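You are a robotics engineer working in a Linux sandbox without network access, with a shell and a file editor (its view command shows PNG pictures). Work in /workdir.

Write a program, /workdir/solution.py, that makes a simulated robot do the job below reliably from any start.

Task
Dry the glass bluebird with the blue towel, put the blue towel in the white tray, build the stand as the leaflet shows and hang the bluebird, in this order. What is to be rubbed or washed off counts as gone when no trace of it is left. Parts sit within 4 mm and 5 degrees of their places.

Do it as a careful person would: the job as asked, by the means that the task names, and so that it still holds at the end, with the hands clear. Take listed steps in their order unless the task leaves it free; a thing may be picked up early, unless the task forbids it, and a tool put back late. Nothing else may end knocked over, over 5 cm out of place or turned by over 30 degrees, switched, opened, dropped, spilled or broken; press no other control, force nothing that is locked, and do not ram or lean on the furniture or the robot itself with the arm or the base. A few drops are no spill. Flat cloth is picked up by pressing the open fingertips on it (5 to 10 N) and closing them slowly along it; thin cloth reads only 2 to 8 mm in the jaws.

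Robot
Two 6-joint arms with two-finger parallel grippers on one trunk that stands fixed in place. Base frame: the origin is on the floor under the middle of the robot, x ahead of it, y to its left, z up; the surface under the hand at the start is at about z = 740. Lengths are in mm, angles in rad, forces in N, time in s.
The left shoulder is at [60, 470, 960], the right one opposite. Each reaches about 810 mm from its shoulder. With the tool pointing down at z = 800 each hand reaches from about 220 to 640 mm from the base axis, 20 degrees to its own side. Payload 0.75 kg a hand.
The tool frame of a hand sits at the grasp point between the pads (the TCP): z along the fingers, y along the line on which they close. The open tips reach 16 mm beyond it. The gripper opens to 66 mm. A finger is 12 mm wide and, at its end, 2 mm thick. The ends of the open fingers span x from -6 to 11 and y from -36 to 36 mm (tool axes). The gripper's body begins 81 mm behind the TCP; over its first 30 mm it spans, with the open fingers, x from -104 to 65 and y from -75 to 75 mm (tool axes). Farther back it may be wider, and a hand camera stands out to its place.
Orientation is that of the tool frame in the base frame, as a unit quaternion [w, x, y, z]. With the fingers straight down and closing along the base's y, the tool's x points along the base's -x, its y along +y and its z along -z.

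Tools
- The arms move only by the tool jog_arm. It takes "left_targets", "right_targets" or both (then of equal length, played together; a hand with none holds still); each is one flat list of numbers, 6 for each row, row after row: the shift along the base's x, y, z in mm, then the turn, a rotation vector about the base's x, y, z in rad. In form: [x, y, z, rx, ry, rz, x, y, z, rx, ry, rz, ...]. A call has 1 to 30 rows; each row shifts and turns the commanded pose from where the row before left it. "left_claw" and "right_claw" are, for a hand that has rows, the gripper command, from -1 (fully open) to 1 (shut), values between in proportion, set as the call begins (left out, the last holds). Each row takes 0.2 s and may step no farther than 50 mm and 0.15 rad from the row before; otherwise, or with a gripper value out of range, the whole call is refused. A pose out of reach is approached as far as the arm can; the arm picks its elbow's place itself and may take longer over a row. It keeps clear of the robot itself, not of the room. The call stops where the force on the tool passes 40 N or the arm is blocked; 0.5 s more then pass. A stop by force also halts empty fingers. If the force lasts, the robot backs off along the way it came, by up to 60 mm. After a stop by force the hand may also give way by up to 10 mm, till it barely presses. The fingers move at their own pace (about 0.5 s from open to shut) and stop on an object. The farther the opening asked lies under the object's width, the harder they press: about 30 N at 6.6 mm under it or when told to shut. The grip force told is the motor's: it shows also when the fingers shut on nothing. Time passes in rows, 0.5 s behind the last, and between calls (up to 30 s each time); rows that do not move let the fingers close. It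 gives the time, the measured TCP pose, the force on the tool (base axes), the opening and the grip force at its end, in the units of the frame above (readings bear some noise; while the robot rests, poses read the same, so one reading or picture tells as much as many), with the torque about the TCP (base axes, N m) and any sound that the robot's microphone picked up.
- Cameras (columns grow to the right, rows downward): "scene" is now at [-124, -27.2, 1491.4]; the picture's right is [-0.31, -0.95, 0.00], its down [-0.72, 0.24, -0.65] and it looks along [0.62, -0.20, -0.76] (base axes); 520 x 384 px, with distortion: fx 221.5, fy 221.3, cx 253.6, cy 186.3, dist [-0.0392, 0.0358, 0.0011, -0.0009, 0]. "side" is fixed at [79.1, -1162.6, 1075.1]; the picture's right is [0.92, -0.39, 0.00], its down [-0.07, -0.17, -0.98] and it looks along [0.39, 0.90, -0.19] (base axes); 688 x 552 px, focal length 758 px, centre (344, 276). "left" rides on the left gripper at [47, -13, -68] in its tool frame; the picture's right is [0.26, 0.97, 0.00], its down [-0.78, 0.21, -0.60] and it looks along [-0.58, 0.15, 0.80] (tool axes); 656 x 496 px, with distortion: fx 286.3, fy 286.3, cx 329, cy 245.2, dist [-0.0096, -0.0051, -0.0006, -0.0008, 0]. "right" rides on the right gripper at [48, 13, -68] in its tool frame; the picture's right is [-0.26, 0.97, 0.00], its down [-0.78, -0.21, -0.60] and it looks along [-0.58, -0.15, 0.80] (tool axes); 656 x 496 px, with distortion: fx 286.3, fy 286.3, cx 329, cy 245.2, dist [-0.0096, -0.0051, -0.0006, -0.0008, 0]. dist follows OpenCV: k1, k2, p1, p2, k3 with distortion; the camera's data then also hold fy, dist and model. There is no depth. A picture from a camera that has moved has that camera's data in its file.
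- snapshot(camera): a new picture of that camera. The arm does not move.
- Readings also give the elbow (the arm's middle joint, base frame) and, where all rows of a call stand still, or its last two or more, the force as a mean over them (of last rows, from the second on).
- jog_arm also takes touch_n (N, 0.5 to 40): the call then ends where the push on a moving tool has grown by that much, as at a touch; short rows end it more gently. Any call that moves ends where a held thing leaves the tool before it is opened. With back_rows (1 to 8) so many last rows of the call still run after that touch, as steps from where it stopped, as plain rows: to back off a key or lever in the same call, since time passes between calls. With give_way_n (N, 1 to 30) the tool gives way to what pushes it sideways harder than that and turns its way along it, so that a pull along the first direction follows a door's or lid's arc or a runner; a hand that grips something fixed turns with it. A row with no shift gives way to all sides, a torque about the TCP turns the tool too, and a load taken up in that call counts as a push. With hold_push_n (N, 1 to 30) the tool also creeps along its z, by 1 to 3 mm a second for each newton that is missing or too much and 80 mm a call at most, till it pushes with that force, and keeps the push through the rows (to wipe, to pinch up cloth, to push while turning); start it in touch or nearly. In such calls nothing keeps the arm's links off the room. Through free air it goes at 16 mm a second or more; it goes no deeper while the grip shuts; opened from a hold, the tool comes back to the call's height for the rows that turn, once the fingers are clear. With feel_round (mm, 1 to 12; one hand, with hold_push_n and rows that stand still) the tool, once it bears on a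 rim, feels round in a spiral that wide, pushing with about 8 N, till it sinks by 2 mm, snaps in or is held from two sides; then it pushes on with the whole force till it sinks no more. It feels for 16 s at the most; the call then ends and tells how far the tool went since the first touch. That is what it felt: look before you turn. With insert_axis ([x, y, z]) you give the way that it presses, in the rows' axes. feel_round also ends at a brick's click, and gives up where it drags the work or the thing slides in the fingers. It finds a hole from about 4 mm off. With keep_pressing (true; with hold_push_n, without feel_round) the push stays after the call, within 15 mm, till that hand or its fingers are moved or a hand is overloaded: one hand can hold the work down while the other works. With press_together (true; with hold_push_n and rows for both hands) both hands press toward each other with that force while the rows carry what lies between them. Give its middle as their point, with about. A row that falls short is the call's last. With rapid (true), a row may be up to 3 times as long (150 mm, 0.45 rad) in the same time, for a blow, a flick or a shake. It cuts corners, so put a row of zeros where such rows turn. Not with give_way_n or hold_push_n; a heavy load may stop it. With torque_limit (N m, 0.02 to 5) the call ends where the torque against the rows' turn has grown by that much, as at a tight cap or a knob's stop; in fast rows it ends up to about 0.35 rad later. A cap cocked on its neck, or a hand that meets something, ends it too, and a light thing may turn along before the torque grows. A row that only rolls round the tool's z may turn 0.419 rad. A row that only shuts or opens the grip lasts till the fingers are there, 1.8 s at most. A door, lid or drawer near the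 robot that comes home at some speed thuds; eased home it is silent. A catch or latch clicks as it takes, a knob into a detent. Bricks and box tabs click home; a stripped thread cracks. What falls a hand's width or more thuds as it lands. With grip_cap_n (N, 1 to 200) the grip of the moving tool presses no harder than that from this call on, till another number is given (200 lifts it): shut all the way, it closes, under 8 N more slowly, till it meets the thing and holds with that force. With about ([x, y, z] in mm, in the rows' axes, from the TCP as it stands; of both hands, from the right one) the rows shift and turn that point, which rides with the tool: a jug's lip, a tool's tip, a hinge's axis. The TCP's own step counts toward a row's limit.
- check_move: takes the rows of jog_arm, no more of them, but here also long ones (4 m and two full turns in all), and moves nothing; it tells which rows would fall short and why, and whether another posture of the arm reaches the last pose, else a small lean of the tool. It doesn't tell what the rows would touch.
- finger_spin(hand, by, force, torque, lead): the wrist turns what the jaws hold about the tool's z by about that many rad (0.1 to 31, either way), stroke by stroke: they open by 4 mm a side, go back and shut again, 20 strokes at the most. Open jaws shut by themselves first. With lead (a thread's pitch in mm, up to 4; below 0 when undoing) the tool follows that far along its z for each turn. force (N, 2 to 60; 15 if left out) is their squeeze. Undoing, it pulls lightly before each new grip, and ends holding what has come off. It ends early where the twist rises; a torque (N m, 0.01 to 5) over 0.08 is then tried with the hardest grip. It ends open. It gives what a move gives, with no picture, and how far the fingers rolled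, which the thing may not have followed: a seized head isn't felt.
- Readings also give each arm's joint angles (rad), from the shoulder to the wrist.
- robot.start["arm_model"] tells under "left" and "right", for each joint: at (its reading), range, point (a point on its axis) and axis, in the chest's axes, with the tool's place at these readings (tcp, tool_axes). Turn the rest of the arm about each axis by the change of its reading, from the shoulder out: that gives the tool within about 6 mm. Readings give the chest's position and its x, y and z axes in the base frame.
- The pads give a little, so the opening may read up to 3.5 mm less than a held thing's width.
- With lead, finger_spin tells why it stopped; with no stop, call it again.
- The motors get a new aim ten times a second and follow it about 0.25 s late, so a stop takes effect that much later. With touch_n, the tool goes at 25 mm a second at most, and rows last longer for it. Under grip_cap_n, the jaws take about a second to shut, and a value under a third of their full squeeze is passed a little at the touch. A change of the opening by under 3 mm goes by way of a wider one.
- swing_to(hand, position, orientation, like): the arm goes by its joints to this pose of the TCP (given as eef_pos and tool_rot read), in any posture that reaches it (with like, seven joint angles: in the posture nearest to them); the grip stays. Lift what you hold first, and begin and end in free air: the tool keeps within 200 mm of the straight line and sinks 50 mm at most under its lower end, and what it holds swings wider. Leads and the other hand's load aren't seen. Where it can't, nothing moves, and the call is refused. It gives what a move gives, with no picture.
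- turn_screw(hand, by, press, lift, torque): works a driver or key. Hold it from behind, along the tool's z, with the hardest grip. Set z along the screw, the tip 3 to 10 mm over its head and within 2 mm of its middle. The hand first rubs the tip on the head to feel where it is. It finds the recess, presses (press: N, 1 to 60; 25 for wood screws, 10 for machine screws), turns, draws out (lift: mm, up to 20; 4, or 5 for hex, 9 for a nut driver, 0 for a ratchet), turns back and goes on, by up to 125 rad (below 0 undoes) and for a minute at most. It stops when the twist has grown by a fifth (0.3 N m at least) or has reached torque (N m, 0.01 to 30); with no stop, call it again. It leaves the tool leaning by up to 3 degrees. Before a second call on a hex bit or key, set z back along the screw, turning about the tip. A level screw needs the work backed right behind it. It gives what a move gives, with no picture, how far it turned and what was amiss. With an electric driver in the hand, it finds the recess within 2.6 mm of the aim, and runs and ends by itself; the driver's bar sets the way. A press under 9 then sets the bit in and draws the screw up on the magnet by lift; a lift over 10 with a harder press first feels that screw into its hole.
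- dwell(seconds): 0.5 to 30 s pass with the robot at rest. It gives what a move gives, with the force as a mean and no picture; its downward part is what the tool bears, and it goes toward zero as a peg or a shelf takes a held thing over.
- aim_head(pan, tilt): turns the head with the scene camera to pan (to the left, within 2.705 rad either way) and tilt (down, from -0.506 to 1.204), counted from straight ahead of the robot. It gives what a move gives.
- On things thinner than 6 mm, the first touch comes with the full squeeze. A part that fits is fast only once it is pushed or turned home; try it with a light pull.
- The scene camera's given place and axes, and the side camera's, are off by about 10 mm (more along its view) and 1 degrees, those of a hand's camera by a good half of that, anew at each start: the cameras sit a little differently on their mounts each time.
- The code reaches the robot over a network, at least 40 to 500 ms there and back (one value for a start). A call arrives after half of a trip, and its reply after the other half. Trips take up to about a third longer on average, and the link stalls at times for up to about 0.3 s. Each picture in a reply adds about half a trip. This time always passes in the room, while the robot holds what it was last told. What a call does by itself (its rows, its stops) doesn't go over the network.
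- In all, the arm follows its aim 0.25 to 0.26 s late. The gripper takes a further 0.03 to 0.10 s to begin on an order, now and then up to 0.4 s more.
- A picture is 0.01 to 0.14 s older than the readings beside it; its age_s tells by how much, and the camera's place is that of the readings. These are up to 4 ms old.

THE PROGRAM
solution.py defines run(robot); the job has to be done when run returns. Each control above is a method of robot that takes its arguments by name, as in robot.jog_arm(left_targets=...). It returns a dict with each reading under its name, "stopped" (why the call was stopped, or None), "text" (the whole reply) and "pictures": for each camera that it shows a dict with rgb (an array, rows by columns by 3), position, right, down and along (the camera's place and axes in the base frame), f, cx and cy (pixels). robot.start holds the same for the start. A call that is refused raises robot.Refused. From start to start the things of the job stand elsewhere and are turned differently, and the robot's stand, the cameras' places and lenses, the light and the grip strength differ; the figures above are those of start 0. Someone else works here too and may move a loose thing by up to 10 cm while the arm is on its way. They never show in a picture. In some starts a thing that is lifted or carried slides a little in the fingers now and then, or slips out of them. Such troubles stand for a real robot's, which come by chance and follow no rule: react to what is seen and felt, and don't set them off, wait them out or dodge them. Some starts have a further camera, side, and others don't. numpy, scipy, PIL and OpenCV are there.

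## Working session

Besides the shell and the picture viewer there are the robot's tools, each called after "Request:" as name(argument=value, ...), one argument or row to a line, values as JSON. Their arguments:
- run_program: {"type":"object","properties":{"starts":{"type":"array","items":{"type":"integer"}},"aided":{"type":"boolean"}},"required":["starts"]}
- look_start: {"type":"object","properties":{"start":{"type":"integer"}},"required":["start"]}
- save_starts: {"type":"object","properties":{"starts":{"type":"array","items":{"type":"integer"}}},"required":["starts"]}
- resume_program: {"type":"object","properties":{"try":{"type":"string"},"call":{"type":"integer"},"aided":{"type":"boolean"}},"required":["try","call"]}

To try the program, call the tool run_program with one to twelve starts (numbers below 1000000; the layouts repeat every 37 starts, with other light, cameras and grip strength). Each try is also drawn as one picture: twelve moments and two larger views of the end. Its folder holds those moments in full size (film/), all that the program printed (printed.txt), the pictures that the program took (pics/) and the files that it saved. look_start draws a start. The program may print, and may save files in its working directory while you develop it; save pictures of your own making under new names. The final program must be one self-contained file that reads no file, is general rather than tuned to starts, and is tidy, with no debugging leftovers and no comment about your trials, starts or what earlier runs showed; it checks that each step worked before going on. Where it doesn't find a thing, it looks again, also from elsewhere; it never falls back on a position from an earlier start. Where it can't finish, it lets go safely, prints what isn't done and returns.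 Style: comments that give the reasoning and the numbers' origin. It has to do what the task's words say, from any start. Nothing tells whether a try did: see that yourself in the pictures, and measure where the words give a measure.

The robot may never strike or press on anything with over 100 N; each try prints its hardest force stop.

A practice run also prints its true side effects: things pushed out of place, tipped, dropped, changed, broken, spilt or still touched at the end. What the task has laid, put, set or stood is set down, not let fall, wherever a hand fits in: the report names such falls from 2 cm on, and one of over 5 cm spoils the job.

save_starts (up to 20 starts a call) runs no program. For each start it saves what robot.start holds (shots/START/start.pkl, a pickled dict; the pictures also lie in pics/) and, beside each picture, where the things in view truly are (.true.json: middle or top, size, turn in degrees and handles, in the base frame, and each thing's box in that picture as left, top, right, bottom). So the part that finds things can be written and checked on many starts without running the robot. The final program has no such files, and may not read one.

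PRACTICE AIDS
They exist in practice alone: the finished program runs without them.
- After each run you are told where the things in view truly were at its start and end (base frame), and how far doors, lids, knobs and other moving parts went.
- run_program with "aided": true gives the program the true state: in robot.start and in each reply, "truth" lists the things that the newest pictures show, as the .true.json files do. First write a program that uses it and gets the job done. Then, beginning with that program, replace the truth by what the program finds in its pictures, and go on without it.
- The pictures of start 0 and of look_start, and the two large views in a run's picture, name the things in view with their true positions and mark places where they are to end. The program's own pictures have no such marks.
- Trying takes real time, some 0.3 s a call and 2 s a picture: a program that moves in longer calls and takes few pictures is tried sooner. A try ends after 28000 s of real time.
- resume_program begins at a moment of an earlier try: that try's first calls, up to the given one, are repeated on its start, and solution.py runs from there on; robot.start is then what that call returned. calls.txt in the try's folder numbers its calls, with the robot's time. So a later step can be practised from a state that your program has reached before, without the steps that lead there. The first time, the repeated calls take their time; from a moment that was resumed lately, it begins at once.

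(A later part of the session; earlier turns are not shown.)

```bash
cd /workdir && cat src/e_belief.py; cat dev/aid.py; cat dev/ed.py; cat dev/dv.py; cat dev/mk.sh
```

```text
# ----------------------------------------------------------------------------------------------
# What is known. One Kalman filter holds the errors of both arms and of the cameras' mounts along
# with the poses of the things, so every picture of a known thing also calibrates the arm.
# ----------------------------------------------------------------------------------------------
# An arm's error: six joint offsets, the shift (3) and lean (2) of its foot, the hand's sag and the
# shoulder's. The spreads cover the 2 to 6 degrees and few millimetres that the readings may be off.
ARM_ERROR = vec(0, -0.004, 0, 0, 0, 0, 0, 0, -2, 0, 0, -0.005, 0)
ARM_SPREAD = vec(0.025, 0.012, 0.012, 0.05, 0.025, 0.04, 3, 3, 3, 0.006, 0.006, 0.002, 0.004)
# What that leaves unexplained at one posture; it fades as the arm moves on.
SLACK_SPREAD = vec(0.5, 0.5, 0.5, 0.003, 0.003, 0.003)
MOUNT_SPREAD = vec(6, 6, 6, 0.008, 0.008, 0.008)
# The part of one fit's error that more edge points would not average away.
FIT_FLOOR = vec(0.12, 0.12, 0.12, 0.0015, 0.0015, 0.0015)
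FOUND_SPREAD = vec(3, 3, 3, 0.05, 0.05, 0.03)       # of a pose that a search gives
BLOOM = 0.35        # px by which blur may shift all edges of a thing outward or inward


def bent_arm(side, q, error):
    """The true tool pose for read joints q; q or error may be an array."""
    e = np.asarray(error, float)
    q = q + e[..., :6]
    q[..., 1] += e[..., 12] * np.sin(q[..., 1] + UPPER_KINK)
    T = forward(side, q)[0]
    lean = about(0, e[..., 9]) @ about(1, e[..., 10])
    p = (lean @ (T[..., :3, 3] - SHOULDER[side])[..., None])[..., 0] + SHOULDER[side] + e[..., 6:9]
    sag = e[..., 11:12] * np.cross(T[..., :3, 2] - 0.16 * T[..., :3, 0], -EZ)
    return pose(p, about(0, sag[..., 0]) @ about(1, sag[..., 1]) @ lean @ T[..., :3, :3])


class Belief:
    def __init__(self):
        self.value, self.slot, self.parent, self.joints = {}, {}, {}, {}
        self.P = np.zeros((0, 0))

    def put(self, name, value, spread, parent=None):
        """Sets a vector or a pose (in the parent's frame) anew. spread may be a covariance."""
        cov = np.diag(np.square(spread)) if np.ndim(spread) == 1 else spread
        if name not in self.slot:
            self.slot[name] = slice(len(self.P), len(self.P) + len(cov))
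            self.P = np.pad(self.P, (0, len(cov)))
        s = self.slot[name]
        self.P[s, :], self.P[:, s] = 0, 0
        self.P[s, s] = cov
        self.value[name], self.parent[name] = np.array(value, float), parent

    def attach(self, name, parent):
        """From now on the thing moves with parent (None: it stays put). What is known of it is kept."""
        J = self.jacobian(name) if parent is None else self.relative(name, parent)
        outer = np.eye(4) if parent is None else self[parent]
        change = np.eye(len(self.P))
        change[self.slot[name]] = np.kron(np.eye(2), outer[:3, :3].T) @ J
        self.value[name], self.parent[name], self.P = inv(outer) @ self[name], parent, change @ self.P @ change.T

    def loosen(self, name, spread):
        s = self.slot[name]
        self.P[s, s] += np.diag(np.square(spread)) if np.ndim(spread) == 1 else spread

    def doubt(self, name):
        return np.sqrt(np.diag(self.P)[self.slot[name]])

    def move_arm(self, side, q):
        way = norm((q - self.joints.get(side, q)) * vec(1, 1, 1, 0.5, 0.5, 0.3))
        self.joints[side] = q
        if way > 1e-4:
            keep, s = np.exp(-0.05 - way / 0.4), self.slot[side + " slack"]
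            self.value[side + " slack"] = keep * self.value[side + " slack"]
            self.P[s, :] *= keep
            self.P[:, s] *= keep
            self.P[s, s] += np.diag(SLACK_SPREAD ** 2) * (1 - keep ** 2)

    def tool_at(self, side, q, value=None):
        value = value or self.value
        T, slack = bent_arm(side, q, value[side]), value[side + " slack"]
        return pose(T[..., :3, 3] + slack[:3], turn(slack[3:]) @ T[..., :3, :3])

    def __getitem__(self, name):
        return self.frame(name, self.value)

    def frame(self, name, value):
        if name in SHOULDER:
            return self.tool_at(name, self.joints[name], value)
        return value[name] if self.parent[name] is None else self.frame(self.parent[name], value) @ value[name]

    def jacobian(self, name):
        """How a frame is nudged (base axes, about its origin) by a change of the state."""
        J = np.zeros((6, len(self.P)))
        if name in SHOULDER:
            steps = np.vstack([0 * ARM_SPREAD, np.diag(0.01 * ARM_SPREAD)])
            T = bent_arm(name, self.joints[name], self.value[name] + steps)
            d = np.c_[T[1:, :3, 3] - T[0, :3, 3], turn_of(T[1:, :3, :3] @ T[0, :3, :3].T)]
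            J[:, self.slot[name]] = d.T / (0.01 * ARM_SPREAD)
            J[:, self.slot[name + " slack"]] = np.eye(6)
        elif self.parent[name] is None:
            J[:, self.slot[name]] = np.eye(6)
        else:
            outer = self[self.parent[name]]
            J = carried_to(self.jacobian(self.parent[name]), self[name][:3, 3] - outer[:3, 3])
            J[:, self.slot[name]] += np.kron(np.eye(2), outer[:3, :3])
        return J

    def relative(self, name, other):
        """How name is nudged as seen from other."""
        return self.jacobian(name) - carried_to(self.jacobian(other), self[name][:3, 3] - self[other][:3, 3])

    def between(self, name, point, other):
        """The covariance (base axes) of a point of one thing as seen from another."""
        J = carried_to(self.relative(name, other), self[name][:3, :3] @ point)[:3]
        return J @ self.P @ J.T

    def changed(self, step):
        return {name: nudged(v, step[self.slot[name]]) if v.ndim == 2 else v + step[self.slot[name]]
                for name, v in self.value.items()}

    def measure(self, H, miss, spread):
        """Takes in that H @ (change of the state) should be miss."""
        H = np.atleast_2d(H)
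        gain = self.P @ H.T @ np.linalg.inv(H @ self.P @ H.T + np.diag(np.square(np.atleast_1d(spread))))
        self.value = self.changed(gain @ np.atleast_1d(miss))
        self.P -= gain @ H @ self.P
        self.P = (self.P + self.P.T) / 2

    def fit(self, views, names, blockers=(), tries=1, rng=None, found=None):
        """Fits the named things' outlines to the views, from the present guess (or from where a
        search has found the first thing) and from tries - 1 draws about it. Returns the best Fit;
        nothing changes until it is accepted."""
        pairs = [(view, k) for view in views for k in range(len(names))]
        H = np.vstack([self.relative(names[k], view.name) for view, k in pairs])
        first, P, best = np.zeros(len(self.P)), self.P, None
        if found is not None:
            gain = P @ H[:6].T @ np.linalg.inv(H[:6] @ P @ H[:6].T + np.diag(FOUND_SPREAD ** 2))
            first, P = gain @ gap_between(self[names[0]], found), P - gain @ H[:6] @ P
        for attempt in range(tries):
            start = first
            if attempt:
                w, v = np.linalg.eigh(P)
                start = first + 1.2 * v @ (np.sqrt(np.maximum(w, 0)) * rng.normal(size=len(w)))
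            fit = Fit(self, pairs, list(names) + list(blockers), H, start, H @ P @ H.T)
            if best is None or fit.score > best.score:
                best = fit
            if best.share > 0.9 and best.surprise < 12:
                break
        return best

    def state(self):
        return dict(self.value), dict(self.slot), dict(self.parent), self.P.copy()

    def restore(self, state):
        self.value, self.slot, self.parent, self.P = dict(state[0]), dict(state[1]), dict(state[2]), state[3].copy()

    def accept(self, fit):
        self.value = self.changed(fit.step)
        self.P -= fit.gain @ fit.H @ self.P
        self.P = (self.P + self.P.T) / 2


class Fit:
    """An iterated Kalman update on edge points, sought within an ever smaller reach."""

    def __init__(self, belief, pairs, names, H, step, doubt):
        self.H, self.step, self.gain = H, step, np.zeros(H.T.shape)
        self.count = self.matched = 0
        self.share, self.surprise, self.score, self.parts = 0.0, 0.0, -1e9, {}
        PH = belief.P @ H.T
        S, size = H @ PH, len(H)
        reach = None
        while True:
            value = belief.changed(self.step)
            things = [(kind_of(n).edges, belief.frame(n, value)) for n in names]
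            seen = []
            for i, (view, k) in enumerate(pairs):
                camera, T = belief.frame(view.name, value), things[k][1]
                rows = visible_outline(view, camera, things, k)
                if len(rows) > 3:
                    seen.append((slice(6 * i, 6 * i + 6), view, camera, T, rows, names[k]))
            if not seen:
                return
            if reach is None:           # begin as wide as the outline may be off
                wide = [np.sqrt(np.mean(np.sum((G @ doubt[s, s]) * G, 1))) for s, view, camera, T, rows, _ in seen
                        for G in [self.slopes(view, camera, T, rows, n) for n in np.eye(2)]]
                reach = float(np.clip(3 * max(wide), 4, 24))
            terms = []
            for s, view, camera, T, rows, name in seen:
                edge, normal, strength = find_edges(view, camera, T, rows, reach)
                miss = ((edge - view.pixel(at(T, rows[:, :3]), camera)) * normal).sum(1)
                terms.append((s, self.slopes(view, camera, T, rows, normal), miss, np.clip(strength / 0.04 - 0.25, 0, 1), name))
            now = after = H @ self.step
            for scale in (1.0, 0.5, 0.3, 0.25):
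                N, pull = np.zeros((size, size)), np.zeros(size)
                for s, G, miss, trust, _ in terms:
                    w = trust / (1 + ((miss - G @ (after - now)[s]) / (scale * reach)) ** 2) ** 2 / (0.3 + 0.25 * reach) ** 2
                    GW = (G - w @ G / (w.sum() + BLOOM ** -2)).T * w       # a bloom of the whole outline tells nothing
                    soften = np.linalg.inv(np.eye(6) + GW @ G * FIT_FLOOR ** 2)
                    N[s, s], pull[s] = soften @ GW @ G, soften @ GW @ (miss + G @ now[s])
                damp = np.linalg.inv(np.eye(size) + N @ S)
                after = S @ damp @ pull
            self.step, self.gain = PH @ damp @ pull, PH @ damp @ N
            if reach == 2:
                break
            reach = max(2, reach * 0.72)
        self.surprise = float(after @ damp @ pull)       # chi-square of the change
        for s, G, miss, trust, name in terms:
            good = int(((trust > 0.3) & (np.abs(miss - G @ (after - now)[s]) < 1.4)).sum())
            self.parts[name] = np.add(self.parts.get(name, 0), (good, len(miss)))
        self.matched, self.count = np.sum(list(self.parts.values()), 0)
        self.share = self.matched / self.count
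        self.score = self.matched - 0.5 * (self.count - self.matched) - 0.3 * self.surprise

    @staticmethod
    def slopes(view, camera, T, rows, normal):
        """Pixels along the normals for each nudge of the thing."""
        points = at(T, rows[:, :3])
        here = view.pixel(points, camera)
        g = np.stack([((view.pixel(points + 0.05 * e, camera) - here) * normal).sum(1) for e in np.eye(3)], 1) / 0.05
        return np.hstack([g, np.cross(points - T[:3, 3], g)])

import pickle, copy, time, traceback
np.set_printoptions(precision=1,suppress=True,linewidth=170)
LOG=[]; CALLS=[]; TAG=['']; TRACE=[]; RIG=[]
def note(*a): TRACE.append('%5.0f %3d '%(RIG[0].last['clock'] if RIG else 0,len(LOG))+'  '*(len(TAG)-1)+' '.join(str(x) for x in a))
_look=Arm.look
def look(self):
    v=_look(self)
    LOG.append(dict(name=TAG[-1],side=self.side,jpg=cv2.imencode('.png',np.clip(v.rgb*110,0,255).astype(np.uint8))[1],view={k:x for k,x in v.__dict__.items() if k not in('rgb','hidden','maps')},opening=self.opening,
       value=copy.deepcopy(self.belief.value),parent=dict(self.belief.parent),joints=dict(self.belief.joints),slot=dict(self.belief.slot),P=self.belief.P.astype(np.float32),clock=self.rig.last['clock'],fits=[],
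       held=[a.held for a in self.rig.arms],lost=set(self.rig.lost)))
    v.entry=LOG[-1]
    return v
Arm.look=look
_fit=Belief.fit
def fit(self,views,names,*a,**k):
    f=_fit(self,views,names,*a,**k); val=self.changed(f.step); f.names=names; f.logs=[]
    f.moved=gap_between(self.value[names[0]],val[names[0]])
    for v in views:
        if hasattr(v,'entry') and f.count:
            f.logs.append(dict(names=list(names),share=f.share,count=f.count,surprise=f.surprise,camera=self.frame(v.name,val),poses=[self.frame(n,val) for n in names],ok=False)); v.entry['fits'].append(f.logs[-1])
    return f
Belief.fit=fit
_trusted=Rig.trusted
def trusted(self,f,*a):
    ok=_trusted(self,f,*a)
    for l in f.logs: l['ok']=ok
    if f.count: note('fit' if ok else 'NOFIT',f.names[0],'%.2f/%d/%.0f'%(f.share,f.count,f.surprise),'d%.1f/%.1f'%(norm(f.moved[:3]),57*norm(f.moved[3:])))
    return ok
Rig.trusted=trusted
_call=Rig.call
def call(self,name,**a):
    o=_call(self,name,**a)
    if not RIG: RIG.append(self)
    if o.get('stopped') or 'hear' in o['text'] or 'sound' in o['text']: note('REPLY',o['text'][:300].replace('\n',' '))
    CALLS.append(dict(name=name,tag=TAG[-1],args=a,reply={k:v for k,v in o.items() if k!='pictures'},cmd={x.side:x.command.copy() for x in self.arms},tool={x.side:x.tool for x in self.arms},look=len(LOG)))
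    return o
Rig.call=call
def show(x):
    if isinstance(x,Arm): return x.side[0].upper()
    if isinstance(x,(str,int,bool,np.integer)): return str(x)
    if isinstance(x,float): return '%.2f'%x
    if isinstance(x,np.ndarray) and x.shape==(4,4): return '(%.0f,%.0f,%.0f;%.0f)'%(*x[:3,3],np.degrees(yaw_of(x)))
    if isinstance(x,tuple) and len(x)<4: return '<'+','.join(show(y) for y in x)+'>'
    if isinstance(x,Goals): return 'G%d:%.1f'%(len(x.costs),x.costs.min(initial=99))
    return '.'
def traced(cls,name,result=False):
    f=getattr(cls,name)
    def g(self,*a,**k):
        if not result: note(name,*[show(x) for x in a])
        TAG.append(name); t0=time.time()
        try: r=f(self,*a,**k)
        except Trouble as e:
            if not hasattr(e,'noted'): note('TROUBLE',e); e.noted=1
            raise
        finally: TAG.pop()
        if result: note(name,*[show(x) for x in a],'->',show(r),'%.0fs'%(time.time()-t0))
        return r
    setattr(cls,name,g)
for n in 'survey locate spot_hook take pinch check_hold let_go set_down put_by recover wipe stow_towel place_base drag set_aside line_up insert mount withdraw'.split(): traced(Job,n)
for n in 'wet_panes plan_base best_goal relay spot_towel seated'.split(): traced(Job,n,True)
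_choose=Job.choose
def choose(self,name,*a):
    r=_choose(self,name,*a)
    if 'place_base' not in TAG[-1:] and 'plan_base' not in TAG and np.isfinite(r[0]):
        G=kind_of(name).grasps; note('choose',name,show(r),'at',G.poses[int(r[2])][:3,3],'way',G.poses[int(r[2])][:3,2],'close',G.poses[int(r[2])][:3,1],'slant %.2f'%G.slants[int(r[2])])
    return r
Job.choose=choose
_glints=glints
def glints(*a):
    g=_glints(*a); note('glints',' '.join('-' if np.isnan(x) else str(int(100*x)) for x in g)); return g
_line=Arm.line
def line(self,*p,**k):
    _line(self,*p,**k)
    if self.rig.touching or TAG[-1] in ('insert','mount'): note('line miss',gap_between(p[-1],self.tool)[:3],'F',np.round(self.value('wrist_force')),'gap',self.opening)
Arm.line=line
_run=run
def run(robot):
    try: _run(robot)
    except Exception: traceback.print_exc(); note(traceback.format_exc())
    finally:
        pickle.dump(LOG,open('log.pkl','wb')); pickle.dump(CALLS,open('calls.pkl','wb')); open('trace.txt','w').write('\n'.join(TRACE)+'\n')
        print('clock',RIG[0].last['clock'],'looks',len(LOG))
def sub(p,a,b):
    s=open(p).read(); assert s.count(a)==1,(p,a,s.count(a)); open(p,'w').write(s.replace(a,b))
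def between(p,a,b,new):
    s=open(p).read(); i=s.index(a); j=s.index(b,i); open(p,'w').write(s[:i]+new+s[j:])
A='src/a_geom.py'; V='src/c_vision.py'; M='src/d_models.py'; T='src/d_things.py'; S='src/d_things_search.py'; B='src/e_belief.py'; F='src/f_arm.py'; G='src/g_rig.py'; H='src/h_hands.py'; J='src/i_job.py'
import sys,os,pickle,glob
_src=''.join(open(f).read() for f in sorted(glob.glob('/workdir/src/*.py')))
exec(compile(_src,'SRC','exec'))
np.set_printoptions(precision=2,suppress=True,linewidth=170)
def draw(view,camera,things,sc=1,crop=None,im=None,col=(0,0,255)):
    if im is None:
        im=np.clip(view.rgb[...,::-1]*130,0,255).astype(np.uint8)
        im=cv2.resize(im,None,fx=sc,fy=sc,interpolation=cv2.INTER_CUBIC)
    for k,(m,T) in enumerate(things):
        rows=visible_outline(view,camera,things,k)
        for u in view.pixel(at(T,rows[:,:3]),camera):
            cv2.circle(im,(int(((u[0]+.5)*sc-.5)*16),int(((u[1]+.5)*sc-.5)*16)),12,col,-1,cv2.LINE_AA,4)
    if crop is not None: im=im[int(crop[1]*sc):int(crop[3]*sc),int(crop[0]*sc):int(crop[2]*sc)]
    return im
def mont(ims,cols,name='/workdir/dev/m.png',sc=1):
    H=max(i.shape[0] for i in ims); W=max(i.shape[1] for i in ims)
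    out=np.zeros(((len(ims)+cols-1)//cols*H,cols*W,3),np.uint8)
    for k,i in enumerate(ims): out[k//cols*H:k//cols*H+i.shape[0],k%cols*W:k%cols*W+i.shape[1]]=i if i.ndim==3 else i[...,None]
    if sc!=1: out=cv2.resize(out,None,fx=sc,fy=sc,interpolation=cv2.INTER_AREA)
    cv2.imwrite(name,out)
def load(p): return pickle.load(open(p,'rb'))
def read_pose(last,h):
    w,x,y,z=last[h+'_tool_rot']; return pose(last[h+'_eef_pos'],Rotation.from_quat([x,y,z,w]).as_matrix())
def read_q(last,h):
    s=-1 if h=='left' else 1
    return np.delete(last[h+'_joint angles'],2)*vec(s,1,1,s,1,s)
from scipy.spatial import cKDTree
def dimfit(scene,x,spread,reaches,extra=None):
    "like Fit, but the model's own shape may depend on x"
    first=np.array(x,float); x=first.copy(); spread=np.asarray(spread,float)
    for reach in reaches:
        found=[]; S0=scene(x)
        for v,(view,camera,things) in enumerate(S0):
            for k,(m,T) in enumerate(things):
                rows=visible_outline(view,camera,things,k)
                if len(rows): found.append((v,k,rows[:,:3],at(inv(T),camera[:3,3]))+find_edges(view,camera,T,rows,reach))
        def misses(y,shape):
            s=scene(y); out=[]
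            for v,k,pts,eye,e,n,_ in found:
                if shape:
                    allp=np.vstack([r for sh in s[v][2][k][0] for r in sh.outline(eye)])[:,:3]
                    pts=allp[cKDTree(allp).query(pts)[1]]
                out.append(((s[v][0].pixel(at(s[v][2][k][1],pts),s[v][1])-e)*n).sum(1))
            return np.concatenate(out)
        trust=np.clip(np.concatenate([f[6] for f in found])/0.04-0.25,0,1)
        steps=np.diag(np.minimum(spread,1.0)*1e-3); r=misses(x,False)
        J=np.array([(misses(x+d,i<dimfit.n)-r)/d.max() for i,d in enumerate(steps)]).T
        J[np.abs(J)>5000]=0
        J[:,:dimfit.n][np.abs(J[:,:dimfit.n])>30]=0
        prior=lambda y: np.r_[(y-first)/spread,extra(y) if extra else []]
        p=prior(x); P=np.array([(prior(x+d)-p)/d.max() for d in steps]).T
        move=np.zeros(len(x))
        for scale in (1,.5,.3,.25,.25):
            w=trust/(1+((r+J@move)/(scale*reach))**2)**2/(0.5+.25*reach)**2
            I=J.T@(J*w[:,None])+P.T@P; move=-np.linalg.solve(I,J.T@(w*r)+P.T@p)
        x=x+move
    r=r+J@move; good=(trust>.3)&(abs(r)<1)
    print('dimfit share',good.mean(),'rms',np.sqrt((r[good]**2).mean()),'n',len(r))
    return x,np.sqrt(np.diag(np.linalg.inv(I)))
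def relog(l,final=None):
    "View and Belief of a log entry; with final, the later (better) arm errors are used"
    v=View.__new__(View); v.__dict__.update(l['view']); v.rgb=l['rgb'].astype(np.float32)/110
    b=Belief(); b.value=dict(l['value']); b.parent=dict(l['parent']); b.joints=dict(l['joints']); b.slot=dict(l['slot']); b.P=l['P'].astype(float)
    if final is not None:
        for k in ('left','right','left camera','right camera'): b.value[k]=final['value'][k]
        for k in ('left slack','right slack'): b.value[k]=np.zeros(6)
    if l['side'] in SHOULDER:
        v.camera=b[v.name]; v.hidden=finger_mask(v,b.value[v.name],l['opening'])
    else: v.hidden=np.zeros(v.rgb.shape[:2],bool)
    return v,b
def ortho(v,T,xr,yr,res,z=0):
    "picture of the plane z of frame T; x to the right, y up"
    X,Y=np.meshgrid(np.arange(xr[0],xr[1],res),np.arange(yr[1],yr[0],-res))
    px=v.pixel(at(T,np.stack([X,Y,z+0*X],-1))).astype(np.float32)
    im=cv2.remap(v.rgb,px[...,0],px[...,1],cv2.INTER_CUBIC); im[~v.sees(px)]=0
    return np.clip(im[...,::-1]*135,0,255).astype(np.uint8)
def ogrid(im,xr,yr,res,step=10):
    im=np.ascontiguousarray(im)
    for x in np.arange(np.ceil(xr[0]/step)*step,xr[1],step):
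        for y in np.arange(np.ceil(yr[0]/step)*step,yr[1],step):
            u,w=int(round((x-xr[0])/res)),int(round((yr[1]-y)/res)); cv2.circle(im,(u,w),2 if x%50==0 and y%50==0 else 1,(0,0,255),-1)
            if x%50==0 and y%50==0: cv2.putText(im,'%d,%d'%(x,y),(u+3,w-3),0,.35,(0,0,255),1)
    return im
def measure(model,d0,dsp,sets,reaches=(10,8,6),show=None,cam=(.7,.003)):
    "sets: list of (list of (pose,spread)), views); model(d) -> list of models, one for each pose"
    nd=len(d0); nv=sum(len(s[1]) for s in sets); nt=sum(len(s[0]) for s in sets)
    def scene(x):
        ms=model(x[:nd]); out=[]; k=nd+6*nt; j=nd
        for Ts,vs in sets:
            th=[]
            for m,(T,_) in zip(ms,Ts): th.append((m,nudged(T,x[j:j+6]))); j+=6
            for v in vs: out.append((v,nudged(v.camera,x[k:k+6]),th)); k+=6
        return out
    x=np.r_[d0,np.zeros(6*nt+6*nv)]
    sp=np.r_[np.array(dsp,float),np.concatenate([s for Ts,_ in sets for _,s in Ts]),np.tile(loose(*cam),nv)]
    dimfit.n=nd
    x,s=dimfit(scene,x,sp,list(reaches)+[5,4,3,2,2])
    print('DIMS',x[:nd]); S=scene(x); k=0
    for Ts,vs in sets:
        for m,T in S[k][2]: print(T[:3,3],np.degrees(turn_of(T[:3,:3])))
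        k+=len(vs)
    return S
_relog=relog
def pic(l): return l['rgb'] if 'rgb' in l else cv2.imdecode(l['jpg'],1)
def relog(l,final=None):
    l=dict(l); l['rgb']=pic(l); v,b=_relog(l,final)
    if not hasattr(v,'arms'): v.arms=np.zeros((0,4))
    return v,b
#!/bin/sh
# mk.sh -> development build with logging; mk.sh final -> the plain program
cd /workdir; if [ "$1" = final ]; then cat src/*.py > solution.py; else cat src/*.py dev/aid.py $1 > solution.py; fi; python3 -m py_compile solution.py
```

```bash
cd /workdir && cat src/c_vision.py; cat dev/ideal.py dev/sim.py; ls runs | tail -50; ls dev; df -h . | tail -1
```

```text
# ----------------------------------------------------------------------------------------------
# Pictures
# ----------------------------------------------------------------------------------------------
class View:
    """One picture, with the camera's lens and its place as told."""

    def __init__(self, picture):
        self.rgb = np.asarray(picture["rgb"], np.float32)
        self.height, self.width = self.rgb.shape[:2]
        self.focal = vec(picture["f"], picture.get("fy", picture["f"]))
        self.middle = vec(picture["cx"], picture["cy"])
        self.lens = np.asarray(picture.get("dist", np.zeros(5)), float)
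        axes = np.column_stack([picture["right"], picture["down"], picture["along"]])
        self.told = pose(picture["position"], Rotation.from_matrix(axes).as_matrix())
        self.camera = self.told
        self.hidden = np.zeros(self.rgb.shape[:2], bool)    # by the camera's own fingers
        self.arms = np.zeros((0, 4))                        # balls of the robot that may stand in the way

    def bent(self, n):
        k1, k2, p1, p2, k3 = self.lens
        x, y = n[..., 0], n[..., 1]
        r = np.minimum(x * x + y * y, 3.0)                  # past the picture's corners the model folds back
        g = 1 + r * (k1 + r * (k2 + r * k3))
        return np.stack([x * g + 2 * p1 * x * y + p2 * (r + 2 * x * x), y * g + p1 * (r + 2 * y * y) + 2 * p2 * x * y], -1)

    def pixel(self, points, camera=None):
        camera = self.camera if camera is None else camera
        d = (np.asarray(points, float) - camera[:3, 3]) @ camera[:3, :3]
        return self.middle + self.focal * self.bent(np.clip(d[..., :2] / np.maximum(d[..., 2:], 1e-3), -20, 20))

    def ray(self, pixels):
        want = (np.asarray(pixels, float) - self.middle) / self.focal
        n = want.copy()
        for _ in range(5):
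            n += want - self.bent(n)
        return unit(np.concatenate([n, np.ones(n.shape[:-1] + (1,))], -1) @ self.camera[:3, :3].T)

    def on_level(self, pixels, z):
        d, eye = self.ray(pixels), self.camera[:3, 3]
        return eye + d * ((z - eye[2]) / np.minimum(d[..., 2:], -1e-3))

    def sees(self, pixels, border=3):
        u, v = pixels[..., 0], pixels[..., 1]
        inside = (u > border) & (u < self.width - 1 - border) & (v > border) & (v < self.height - 1 - border)
        return inside & ~self.hidden[np.clip(v, 0, self.height - 1).astype(int), np.clip(u, 0, self.width - 1).astype(int)]

    def table_colour(self):
        """The commonest colour in front of the robot: from the median, by ever narrower means."""
        spots = np.mgrid[260:760:8, -650:250:8, TABLE:TABLE + 1].reshape(3, -1).T
        pixels = self.pixel(spots)
        colours = np.log(self.sample(pixels[self.sees(pixels)]) + 1.0)
        best = np.median(colours, 0)
        for width in (0.3, 0.2, 0.15, 0.1, 0.1):
            d = colours - best
            shade = d.mean(1, keepdims=True)
            best = best + np.average(d, 0, 1e-9 + np.exp(-((d - 0.8 * shade) ** 2).sum(1) / width ** 2 * 8))
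        return np.exp(best)

    def balance(self, grey):
        """Divides by the table's colour, so that the table reads 1, 1, 1. Cutting all channels where
        the first one overflows keeps a blinding white neutral."""
        self.rgb = np.minimum(self.rgb / grey, np.min(255 / grey)).astype(np.float32)

    def colours(self):
        """For each pixel how far (0 to 1) it belongs to each class. Oak and brass are both warm;
        green lies about halfway from blue to red in oak and three quarters of the way in brass."""
        r, g, b = np.moveaxis(cv2.GaussianBlur(self.rgb, (0, 0), 0.6), -1, 0)
        light, warm = (r + g + b) / 3, ramp((r - b) / (r + 0.1), 0.22, 0.42)
        blue = ramp((b - r) / (b + 0.1), 0.25, 0.42) * ramp((b - g) / (b + 0.1), 0.08, 0.18)
        white = ramp(light, 1.03, np.clip(0.97 * light.max(), 1.1, 1.3)) * (1 - warm) * (1 - blue)
        grey = ramp(np.ptp([r, g, b], axis=0) / (light + 0.1), 0.25, 0.15)
        return {"warm": warm, "brass": warm * ramp((g - b) / np.maximum(r - b, 0.01), 0.58, 0.67) * ramp(r, 0.25, 0.4),
                "blue": blue * ramp(b, 0.6, 0.8), "navy": blue * ramp(g, 0.7, 0.5),
                "dark": ramp(light, 0.66, 0.46) * (1 - warm), "white": white, "bare": grey * ramp(light, 0.5, 0.65) * ramp(light, 1.35, 1.2)}

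    def sample(self, pixels, image=None):
        image = self.rgb if image is None else image
        flat_ = pixels.reshape(-1, pixels.shape[-2], 2).astype(np.float32)
        out = cv2.remap(image, flat_[..., 0], flat_[..., 1], cv2.INTER_LINEAR, borderMode=cv2.BORDER_REPLICATE)
        return out.reshape(pixels.shape[:-1] + image.shape[2:])


# ----------------------------------------------------------------------------------------------
# Models and their fit to pictures. A model is a list of shapes in the thing's own frame. Each
# shape gives the points of its outline as seen from an eye, and says which lines of sight it
# blocks. An outline point carries its way out of the shape and a contrast: the weights of red,
# green and blue that are higher inside than outside.
# ----------------------------------------------------------------------------------------------
WARM = vec(0.6, 0.4, -1.0)          # brass or oak against anything grey, however bright
DARK = vec(-0.33, -0.33, -0.33)     # slate against the table
BRIGHT = -DARK
GLOW = vec(0.9, 0.7, -0.6)          # a lit brass or oak face against slate or shade
HOLE = vec(-1.0, -0.8, 0.0)         # a hole in brass or oak
YELLOW = vec(-0.8, 2.2, -1.4)       # brass against oak as well as against grey
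BLUE = vec(-1.2, 0.0, 0.9)          # dark blue glass against its lead
TEAL = vec(-1.2, 0.6, 0.6)


def outline(points, tangents, outward, contrast):
    points = np.asarray(points, float)
    return np.hstack([points] + [np.broadcast_to(a, points.shape) for a in (tangents, outward, contrast)])


def spaced(a, b, step):
    n = max(int(norm(b - a) / step), 2)
    return a + (b - a) * ((np.arange(n) + 0.5) / n)[:, None]


class Prism:
    """A rectangle (x0, x1, y0, y1, z) swept to another. skip names the faces (axis, end) whose
    edges do not count, such as the one on the table, which contact shadow blurs. With rounding the
    shape is that much larger all round."""

    def __init__(self, lower, upper, contrast, step=4.0, skip=(), rounding=0.0):
        self.rounding = rounding
        c = np.array([[[(r[i], r[2 + j], r[4]) for r in (lower, upper)] for j in (0, 1)] for i in (0, 1)], float)
        self.normals, self.offsets, self.edges = np.zeros((3, 2, 3)), np.zeros((3, 2)), []
        for axis, end in np.ndindex(3, 2):
            face = c.take(end, axis)
            n = unit(np.cross(face[1, 1] - face[0, 0], face[0, 1] - face[1, 0]))
            n *= np.sign(n @ (face.mean((0, 1)) - c.mean((0, 1, 2))))
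            self.normals[axis, end], self.offsets[axis, end] = n, n @ face[0, 0]
        for k, a, b in np.ndindex(3, 2, 2) if contrast is not None else ():
            one, two = ((k + 1) % 3, a), ((k + 2) % 3, b)
            if one not in skip and two not in skip:
                p, q = np.transpose(c, (one[0], two[0], k, 3))[a, b]
                way = unit(self.normals[one] + self.normals[two])
                self.edges.append((one, two, outline(spaced(p, q, step), unit(q - p), way, contrast)))
        self.corners = c.reshape(-1, 3)

    def outline(self, eye):
        facing = self.normals @ eye > self.offsets
        parts = [rows.copy() for one, two, rows in self.edges if facing[one] != facing[two]]
        for rows in parts if self.rounding else ():
            way = unit(np.cross(rows[0, 3:6], eye - rows[0, :3]))
            rows[:, :3] += self.rounding * way * np.sign(way @ rows[0, 6:9])
        return parts

    def blocks(self, points, eye):
        normals = self.normals.reshape(6, 3)
        depth, rate = self.offsets.ravel() + 0.55 * self.rounding - 0.3 - points @ normals.T, (eye - points) @ normals.T
        t = depth / np.where(np.abs(rate) < 1e-9, 1e-9, rate)
        return np.where(rate < 0, t, 0).max(1).clip(0) < np.where(rate >= 0, t, 1).min(1).clip(None, 1)


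def cuboid(low, high, contrast, step=4.0, skip=(), rounding=0.0):
    (x0, y0, z0), (x1, y1, z1) = np.add(low, rounding), np.subtract(high, rounding)
    return Prism((x0, x1, y0, y1, z0), (x0, x1, y0, y1, z1), contrast, step, skip, rounding)


class Cylinder:
    """From a to b; with tip it tapers to that radius. With rim, the edge of its end at b counts."""

    def __init__(self, a, b, radius, contrast, step=4.0, tip=None, rim=False):
        self.a, self.b = np.asarray(a, float), np.asarray(b, float)
        self.radii, self.rim = (radius, radius if tip is None else tip), rim
        self.radius, self.contrast, self.step, self.axis = min(self.radii), contrast, step, unit(self.b - self.a)

    def outline(self, eye):
        along, length = (eye - self.a) @ self.axis, norm(self.b - self.a)
        across = eye - self.a - along * self.axis
        c = (self.radii[0] + (self.radii[1] - self.radii[0]) * along / length) / max(norm(across), 1e-6)
        if abs(c) >= 1 or self.contrast is None:
            return []
        u = unit(across)
        v, parts = np.cross(self.axis, u), []
        for w in (c * u + s * np.sqrt(1 - c * c) * v for s in (-1, 1)):
            p, q = self.a + self.radii[0] * w, self.b + self.radii[1] * w
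            parts.append(outline(spaced(p, q, self.step), unit(q - p), w, self.contrast))
        if self.rim:
            turns = vec(-1.1, -0.8, -0.3, 0.3, 0.8, 1.1)[:, None]
            w = np.cos(turns) * (-u if along > length else u) + np.sin(turns) * v
            parts.append(outline(self.b + self.radii[1] * w, np.cross(self.axis, w), unit(w + self.axis), self.contrast))
        return parts

    def blocks(self, points, eye):
        d, o = eye - points, points - self.a
        da, oa = d @ self.axis, o @ self.axis
        dr, orr = d - da[:, None] * self.axis, o - oa[:, None] * self.axis
        a, b = (dr * dr).sum(1) + 1e-9, (dr * orr).sum(1)
        root = b * b - a * ((orr * orr).sum(1) - (self.radius - 0.3) ** 2)
        s = np.sqrt(np.maximum(root, 0))
        da = np.where(np.abs(da) < 1e-9, 1e-9, da)
        caps = np.array([0.3 - oa, norm(self.b - self.a) - 0.3 - oa]) / da
        return (root > 0) & (np.maximum(np.maximum((-b - s) / a, caps.min(0)), 0)
                             < np.minimum(np.minimum((-b + s) / a, caps.max(0)), 1))


class Mark:
    """A closed line (counter-clockwise about its normal) on a flat face."""

    def __init__(self, corners, normal, contrast, step=2.0):
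        corners, self.normal = np.asarray(corners, float), np.asarray(normal, float)
        parts = []
        for a, b in zip(corners, np.roll(corners, -1, 0)):
            points = spaced(a, b, step) if norm(b - a) > 1.5 * step else [(a + b) / 2]
            parts.append(outline(points, unit(b - a), np.cross(unit(b - a), self.normal), contrast))
        self.rows = np.vstack(parts)

    def outline(self, eye):
        return [self.rows] if unit(eye - self.rows[0, :3]) @ self.normal > 0.15 else []

    def blocks(self, points, eye):
        return np.zeros(len(points), bool)


def circle(centre, radius, contrast, up=1, n=20):
    a = up * np.arange(n) * 2 * np.pi / n
    ring = np.c_[np.cos(a), np.sin(a), 0 * a] * radius / np.cos(np.pi / n)
    return Mark(np.asarray(centre, float) + ring, up * EZ, contrast, step=99)


def rectangle(centre, half_x, half_y, contrast, step=2.0, up=1):
    corners = np.array([(-1, -1, 0), (1, -1, 0), (1, 1, 0), (-1, 1, 0)][::up]) * (half_x, half_y, 0)
    return Mark(np.asarray(centre, float) + corners, up * EZ, contrast, step)


def visible_outline(view, camera, things, k):
    """The outline points of things[k] that the camera sees; things is a list of (model, pose)."""
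    model, T = things[k]
    eye = camera[:3, 3]
    rows = [r for shape in model for r in shape.outline(at(inv(T), eye))]
    if not rows:
        return np.zeros((0, 12))
    rows = np.vstack(rows)
    world = at(T, rows[:, :3])
    pixels = view.pixel(world, camera)
    # Points that crowd along a foreshortened edge all tell the same; one in 2.5 px is kept.
    keep = np.diff(np.cumsum(np.linalg.norm(np.diff(pixels, axis=0, prepend=1e4), axis=1)) // 2.5, prepend=-1) > 0
    keep &= view.sees(pixels) & ((world - eye) @ camera[:3, 2] > 20) & ~balls_block(view.arms, world, eye)
    for other, U in things:
        back = inv(U)
        for shape in other:
            keep &= ~shape.blocks(at(back, world), at(back, eye))
    return rows[keep]


def find_edges(view, camera, T, rows, reach):
    """For each outline point the best edge within reach units across it: its pixel, the outline's
    normal there (units to a pixel) and the edge's strength. A unit is 0.8 px and 0.25 mm together."""
    p = view.pixel(at(T, rows[:, :3]), camera)
    t = unit(view.pixel(at(T, rows[:, :3] + 0.1 * rows[:, 3:6]), camera) - p)
    n = np.c_[t[:, 1], -t[:, 0]]
    out = view.pixel(at(T, rows[:, :3] + 0.1 * rows[:, 6:9]), camera) - p
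    size = 0.8 + 0.25 * view.focal[0] / np.linalg.norm(at(T, rows[:, :3]) - camera[:3, 3], axis=1)
    n *= np.where((n * out).sum(1) < 0, -size, size)[:, None]
    s = np.arange(-reach - 2, reach + 2.01, 0.5)
    line = p[:, None] + s[:, None] * n[:, None]
    colours = sum(view.sample(line + side * t[:, None]) for side in (-1.0, 0.0, 1.0)) / 3
    fall = -ndimage.gaussian_filter1d((colours * rows[:, None, 9:]).sum(-1), 1.6, axis=1, order=1) * 2
    fall *= view.sees(line, 1)
    peak = np.zeros(fall.shape, bool)
    peak[:, 3:-3] = ((fall[:, 1:-1] >= fall[:, :-2]) & (fall[:, 1:-1] > fall[:, 2:]))[:, 2:-2]
    worth = np.where(peak, np.sqrt(np.maximum(fall, 0)) * np.exp(-0.5 * (s / (0.8 * reach)) ** 2), 0)
    i, j = np.arange(len(p)), np.clip(worth.argmax(1), 1, len(s) - 2)
    a, b, c = fall[i, j - 1], fall[i, j], fall[i, j + 1]
    offset = s[j] + 0.25 * np.clip((a - c) / np.minimum(a - 2 * b + c, -1e-9), -1, 1)
    return p + offset[:, None] * n, n / size[:, None] ** 2, np.where(worth.max(1) > 0, b, 0)


# the whole program on an ideal robot with no vision: tests planning only. usage: ideal.py LAYOUTS...  (trace in dev/ideal/L.txt)
exec(open('/workdir/dev/sim.py').read())
import traceback
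LAG_WIDTH[:]=0; LAG_SAG[:]=0; LAG_LOCAL[:]=1e-6; ARM_ERROR[:]=0
class Ideal(FakeRobot):
    def __init__(s):
        super().__init__(); s.now={k:v for k,v in s.start.items() if k!='pictures'}; s.width=0; s.T={}
        for h in SHOULDER: s.place(h,HOME[h])
        s.start={**s.now,'pictures':s.start['pictures']}
        s.mount={h:inv(read_pose(pickle.load(open('/workdir/shots/0/start.pkl','rb')),h))@View(s.start['pictures'][h]).told for h in SHOULDER}
        s.start['pictures']={h:s.snapshot(h)['pictures'][h] for h in SHOULDER}
    def place(s,h,T):
        s.T[h]=T; x,y,z,w=Rotation.from_matrix(T[:3,:3]).as_quat(); s.now[h+'_eef_pos']=T[:3,3]; s.now[h+'_tool_rot']=[w,x,y,z]
    def jog_arm(s,**a):
        for h in SHOULDER:
            for r in np.reshape(a.get(h+'_targets',[]),(-1,6)):
                assert norm(r[:3])<=50 and norm(r[3:])<=.15
                s.place(h,nudged(s.T[h],r)); s.now['clock']+=.2
            if h+'_claw' in a: s.now[h+'_finger_gap']=max(33*(1-a[h+'_claw']),s.width if a[h+'_claw']==1 else 0)
        s.now['clock']+=.8
        return {**s.now,'stopped':None,'text':''}
    def snapshot(s,camera):
        C=s.T[camera]@s.mount[camera]; s.now['clock']+=.5
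        return {'pictures':{camera:{**s.start['pictures'][camera],'position':C[:3,3],'right':C[:3,0],'down':C[:3,1],'along':C[:3,2]}}}
FakeRobot=Ideal
src=open('/workdir/dev/aid.py').read()
Arm.look=lambda self: (self.rig.robot.now.update(clock=self.rig.robot.now['clock']+.5),type('V',(),dict(name=self.side+' camera',camera=self.belief[self.side+' camera']))())[1]
Job.survey=lambda s:None
def _find(s,views,name): s.note(name); return True
Job.find=Job.spot=_find; Job.match=lambda *a:True; Job.check_hold=lambda *a:True; Job.keep=lambda s,v:(setattr(v,'number',1e9),v)[1]
Job.wet_panes=lambda s:0; Job.edge_fit=lambda *a:type('F',(),dict(count=0,share=0,logs=[]))()
Belief.between=lambda s,*a:np.eye(3)*.1
_take=Job.take
def take(s,arm,name,k):
    G=kind_of(name).grasps; s.robot.width=G.widths[G.hold[k]]; _take(s,arm,name,k)
Job.take=take
class S:
    view=type('V',(),dict(colours={'blue':0}))
    def read(s,p,i): return np.ones(len(p)),np.ones(len(p),bool)
Job.sights=lambda *a:[S()]
_l=Arm.line
def l(s,*p,**k): _l(s,*[shifted(T,4*EZ) if s.held=='bird' and s.rig.touching and T[2,3]<s.tool[2,3]-10 else T for T in p],**k)
Arm.line=l
_view=Job.view
def view(s,arm,*a,**k):
    v=_view(s,arm,*a,**k)
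    if v is None: note('NO VIEW',arm.side)
    elif TAG[-1]=='line_up':
        d=v.camera[:3,3]-a[0].mean(0); note('watch from %.0f az %.0f el %.0f'%(norm(d),np.degrees(np.arctan2(d[1],d[0])),np.degrees(np.arcsin(d[2]/norm(d)))))
    return v
Job.view=view
_look0=Arm.look; _line0=Arm.line
exec(src); Arm.look=_look0; Arm.line=_line0
os.makedirs('/workdir/dev/ideal',exist_ok=True)
_Job=Job
for s in map(int,sys.argv[1:]):
    Job=_Job; job=make(s); TRACE.clear(); RIG[:]=[job]; CALLS.clear(); TAG[:]=['']; t0=time.time(); Job=lambda r:job
    print('== layout',s,flush=True)
    try: _run(None)
    except Exception: traceback.print_exc()
    open('/workdir/dev/ideal/%d.txt'%s,'w').write('\n'.join(TRACE)+'\n')
    print('   clock %.0f cpu %.0f takes'%(job.last['clock'],time.time()-t0),' '.join(t.split()[3]+t.split()[4] for t in TRACE if t.split()[2]=='take'),'stand',sh(job.belief['base']),flush=True)
# offline planning tests on the true layouts (no robot)
exec(open('/workdir/dev/dv.py').read())
import json,time
class FakeRobot:
    Refused=KeyError
    def __init__(s): s.start=pickle.load(open('/workdir/shots/0/start.pkl','rb'))
def truth(s):
    T={}
    for f in glob.glob(f'/workdir/shots/{s}/pics/*.true.json')+glob.glob(f'/workdir/shots/{s+37}/pics/*.true.json'):
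        for t in json.load(open(f))['things']: T[(t['name'],round(t.get('centre',t.get('top'))[1]/30) if 'upright' in t['name'] else 0)]=t
    return list(T.values())
def true_poses(truth):
    out={}
    for t in truth:
        n=t['name']; c=np.array(t.get('centre',t.get('top',[0,0,0])),float); yaw=np.radians(t.get('yaw',0)); tilt=t.get('tilt',0)
        R=about(2,yaw)@about(0,np.radians(tilt))
        if n=='slate stand base': out['base']=flat(*c[:2],yaw)
        if n=='glass bluebird': out['bird']=flat(*c[:2],yaw,785); out['block']=flat(*c[:2],yaw)
        if n=='dish': out['tray']=flat(*c[:2],yaw)
        if n=='blue towel': out['towel']=flat(*c[:2],0)
        if n=='oak cross bar': out['bar']=pose(c,R)
        if n=='brass hook':
            if 80<tilt<120: R=about(2,yaw)@about(1,np.pi/2)
            out['hook']=pose(c-R@vec(0,-18,-1),R)
        if n=='bluebird stand leaflet': out['leaflet']=flat(*(c-R@vec(0,96,0))[:2],yaw)
    b=out['bird'][:3,3]; out['holder']=flat(b[0]+104,b[1]-400,-np.pi/2)
    out.setdefault('leaflet',flat(max(b[0]+175,out['base'][0,3]+85),b[1]-220,-np.pi/2))
    out.setdefault('hook',flat(638,-357,0)@HOOK_RESTS[3])
    return out
def make(s):
    job=Job(FakeRobot()); b=job.belief
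    for arm in job.arms: b.value[arm.side]=0*ARM_ERROR; b.joints[arm.side]=inverse(arm.side,HOME[arm.side])
    for n,T in true_poses(truth(s)).items(): b.put(n,T,lying(1,.01)); job.note(n)
    for rod,x in zip(RODS,HOLDER_HOLES[::-1]): b.put(rod,pose((x,0,4)),lying(1,.01),'holder')
    job.low[1]=min(job.low[1],b['bird'][1,3]-685)
    return job
def sh(T): return '(%.0f,%.0f;%.0f)'%(*T[:2,3],np.degrees(yaw_of(T)))
009_start5
010_start12
010_start5
011_start17
011_start34
012_start17
012_start2
012_start34
012_start7
013_start17
013_start34
013_start4
014_start12
014_start14
014_start17
014_start4
015_start37
015_start39
015_start44
015_start47
015_start51
015_start56
015_start57
015_start58
015_start61
015_start63
015_start68
015_start70
016_start38
016_start41
016_start49
016_start54
017_start76
017_start78
017_start81
017_start82
017_start92
017_start97
018_start113
018_start119
018_start134
018_start43
018_start46
018_start48
018_start50
018_start52
018_start53
018_start62
018_start64
018_start73
aid.py
base.py
bird.png
cal.pkl
calls.py
dv.py
e1.py
e2.py
e3.py
ed.py
errmodel.py
fitbase.py
hk.py
ideal
ideal.py
last.sh
m.png
m1.png
m2.png
mk.sh
mont.py
mounts.pkl
o0.txt
o1.txt
o2.txt
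ortho0.py
shares.py
show.py
sim.py
src_old
t.py
t2.py
tab.py
tb.py
tc.py
th.py
tp.py
ts.py
wet.pkl
wet.py
zoom.py
/dev/vda        252G  5.1G   77G   7% /
```

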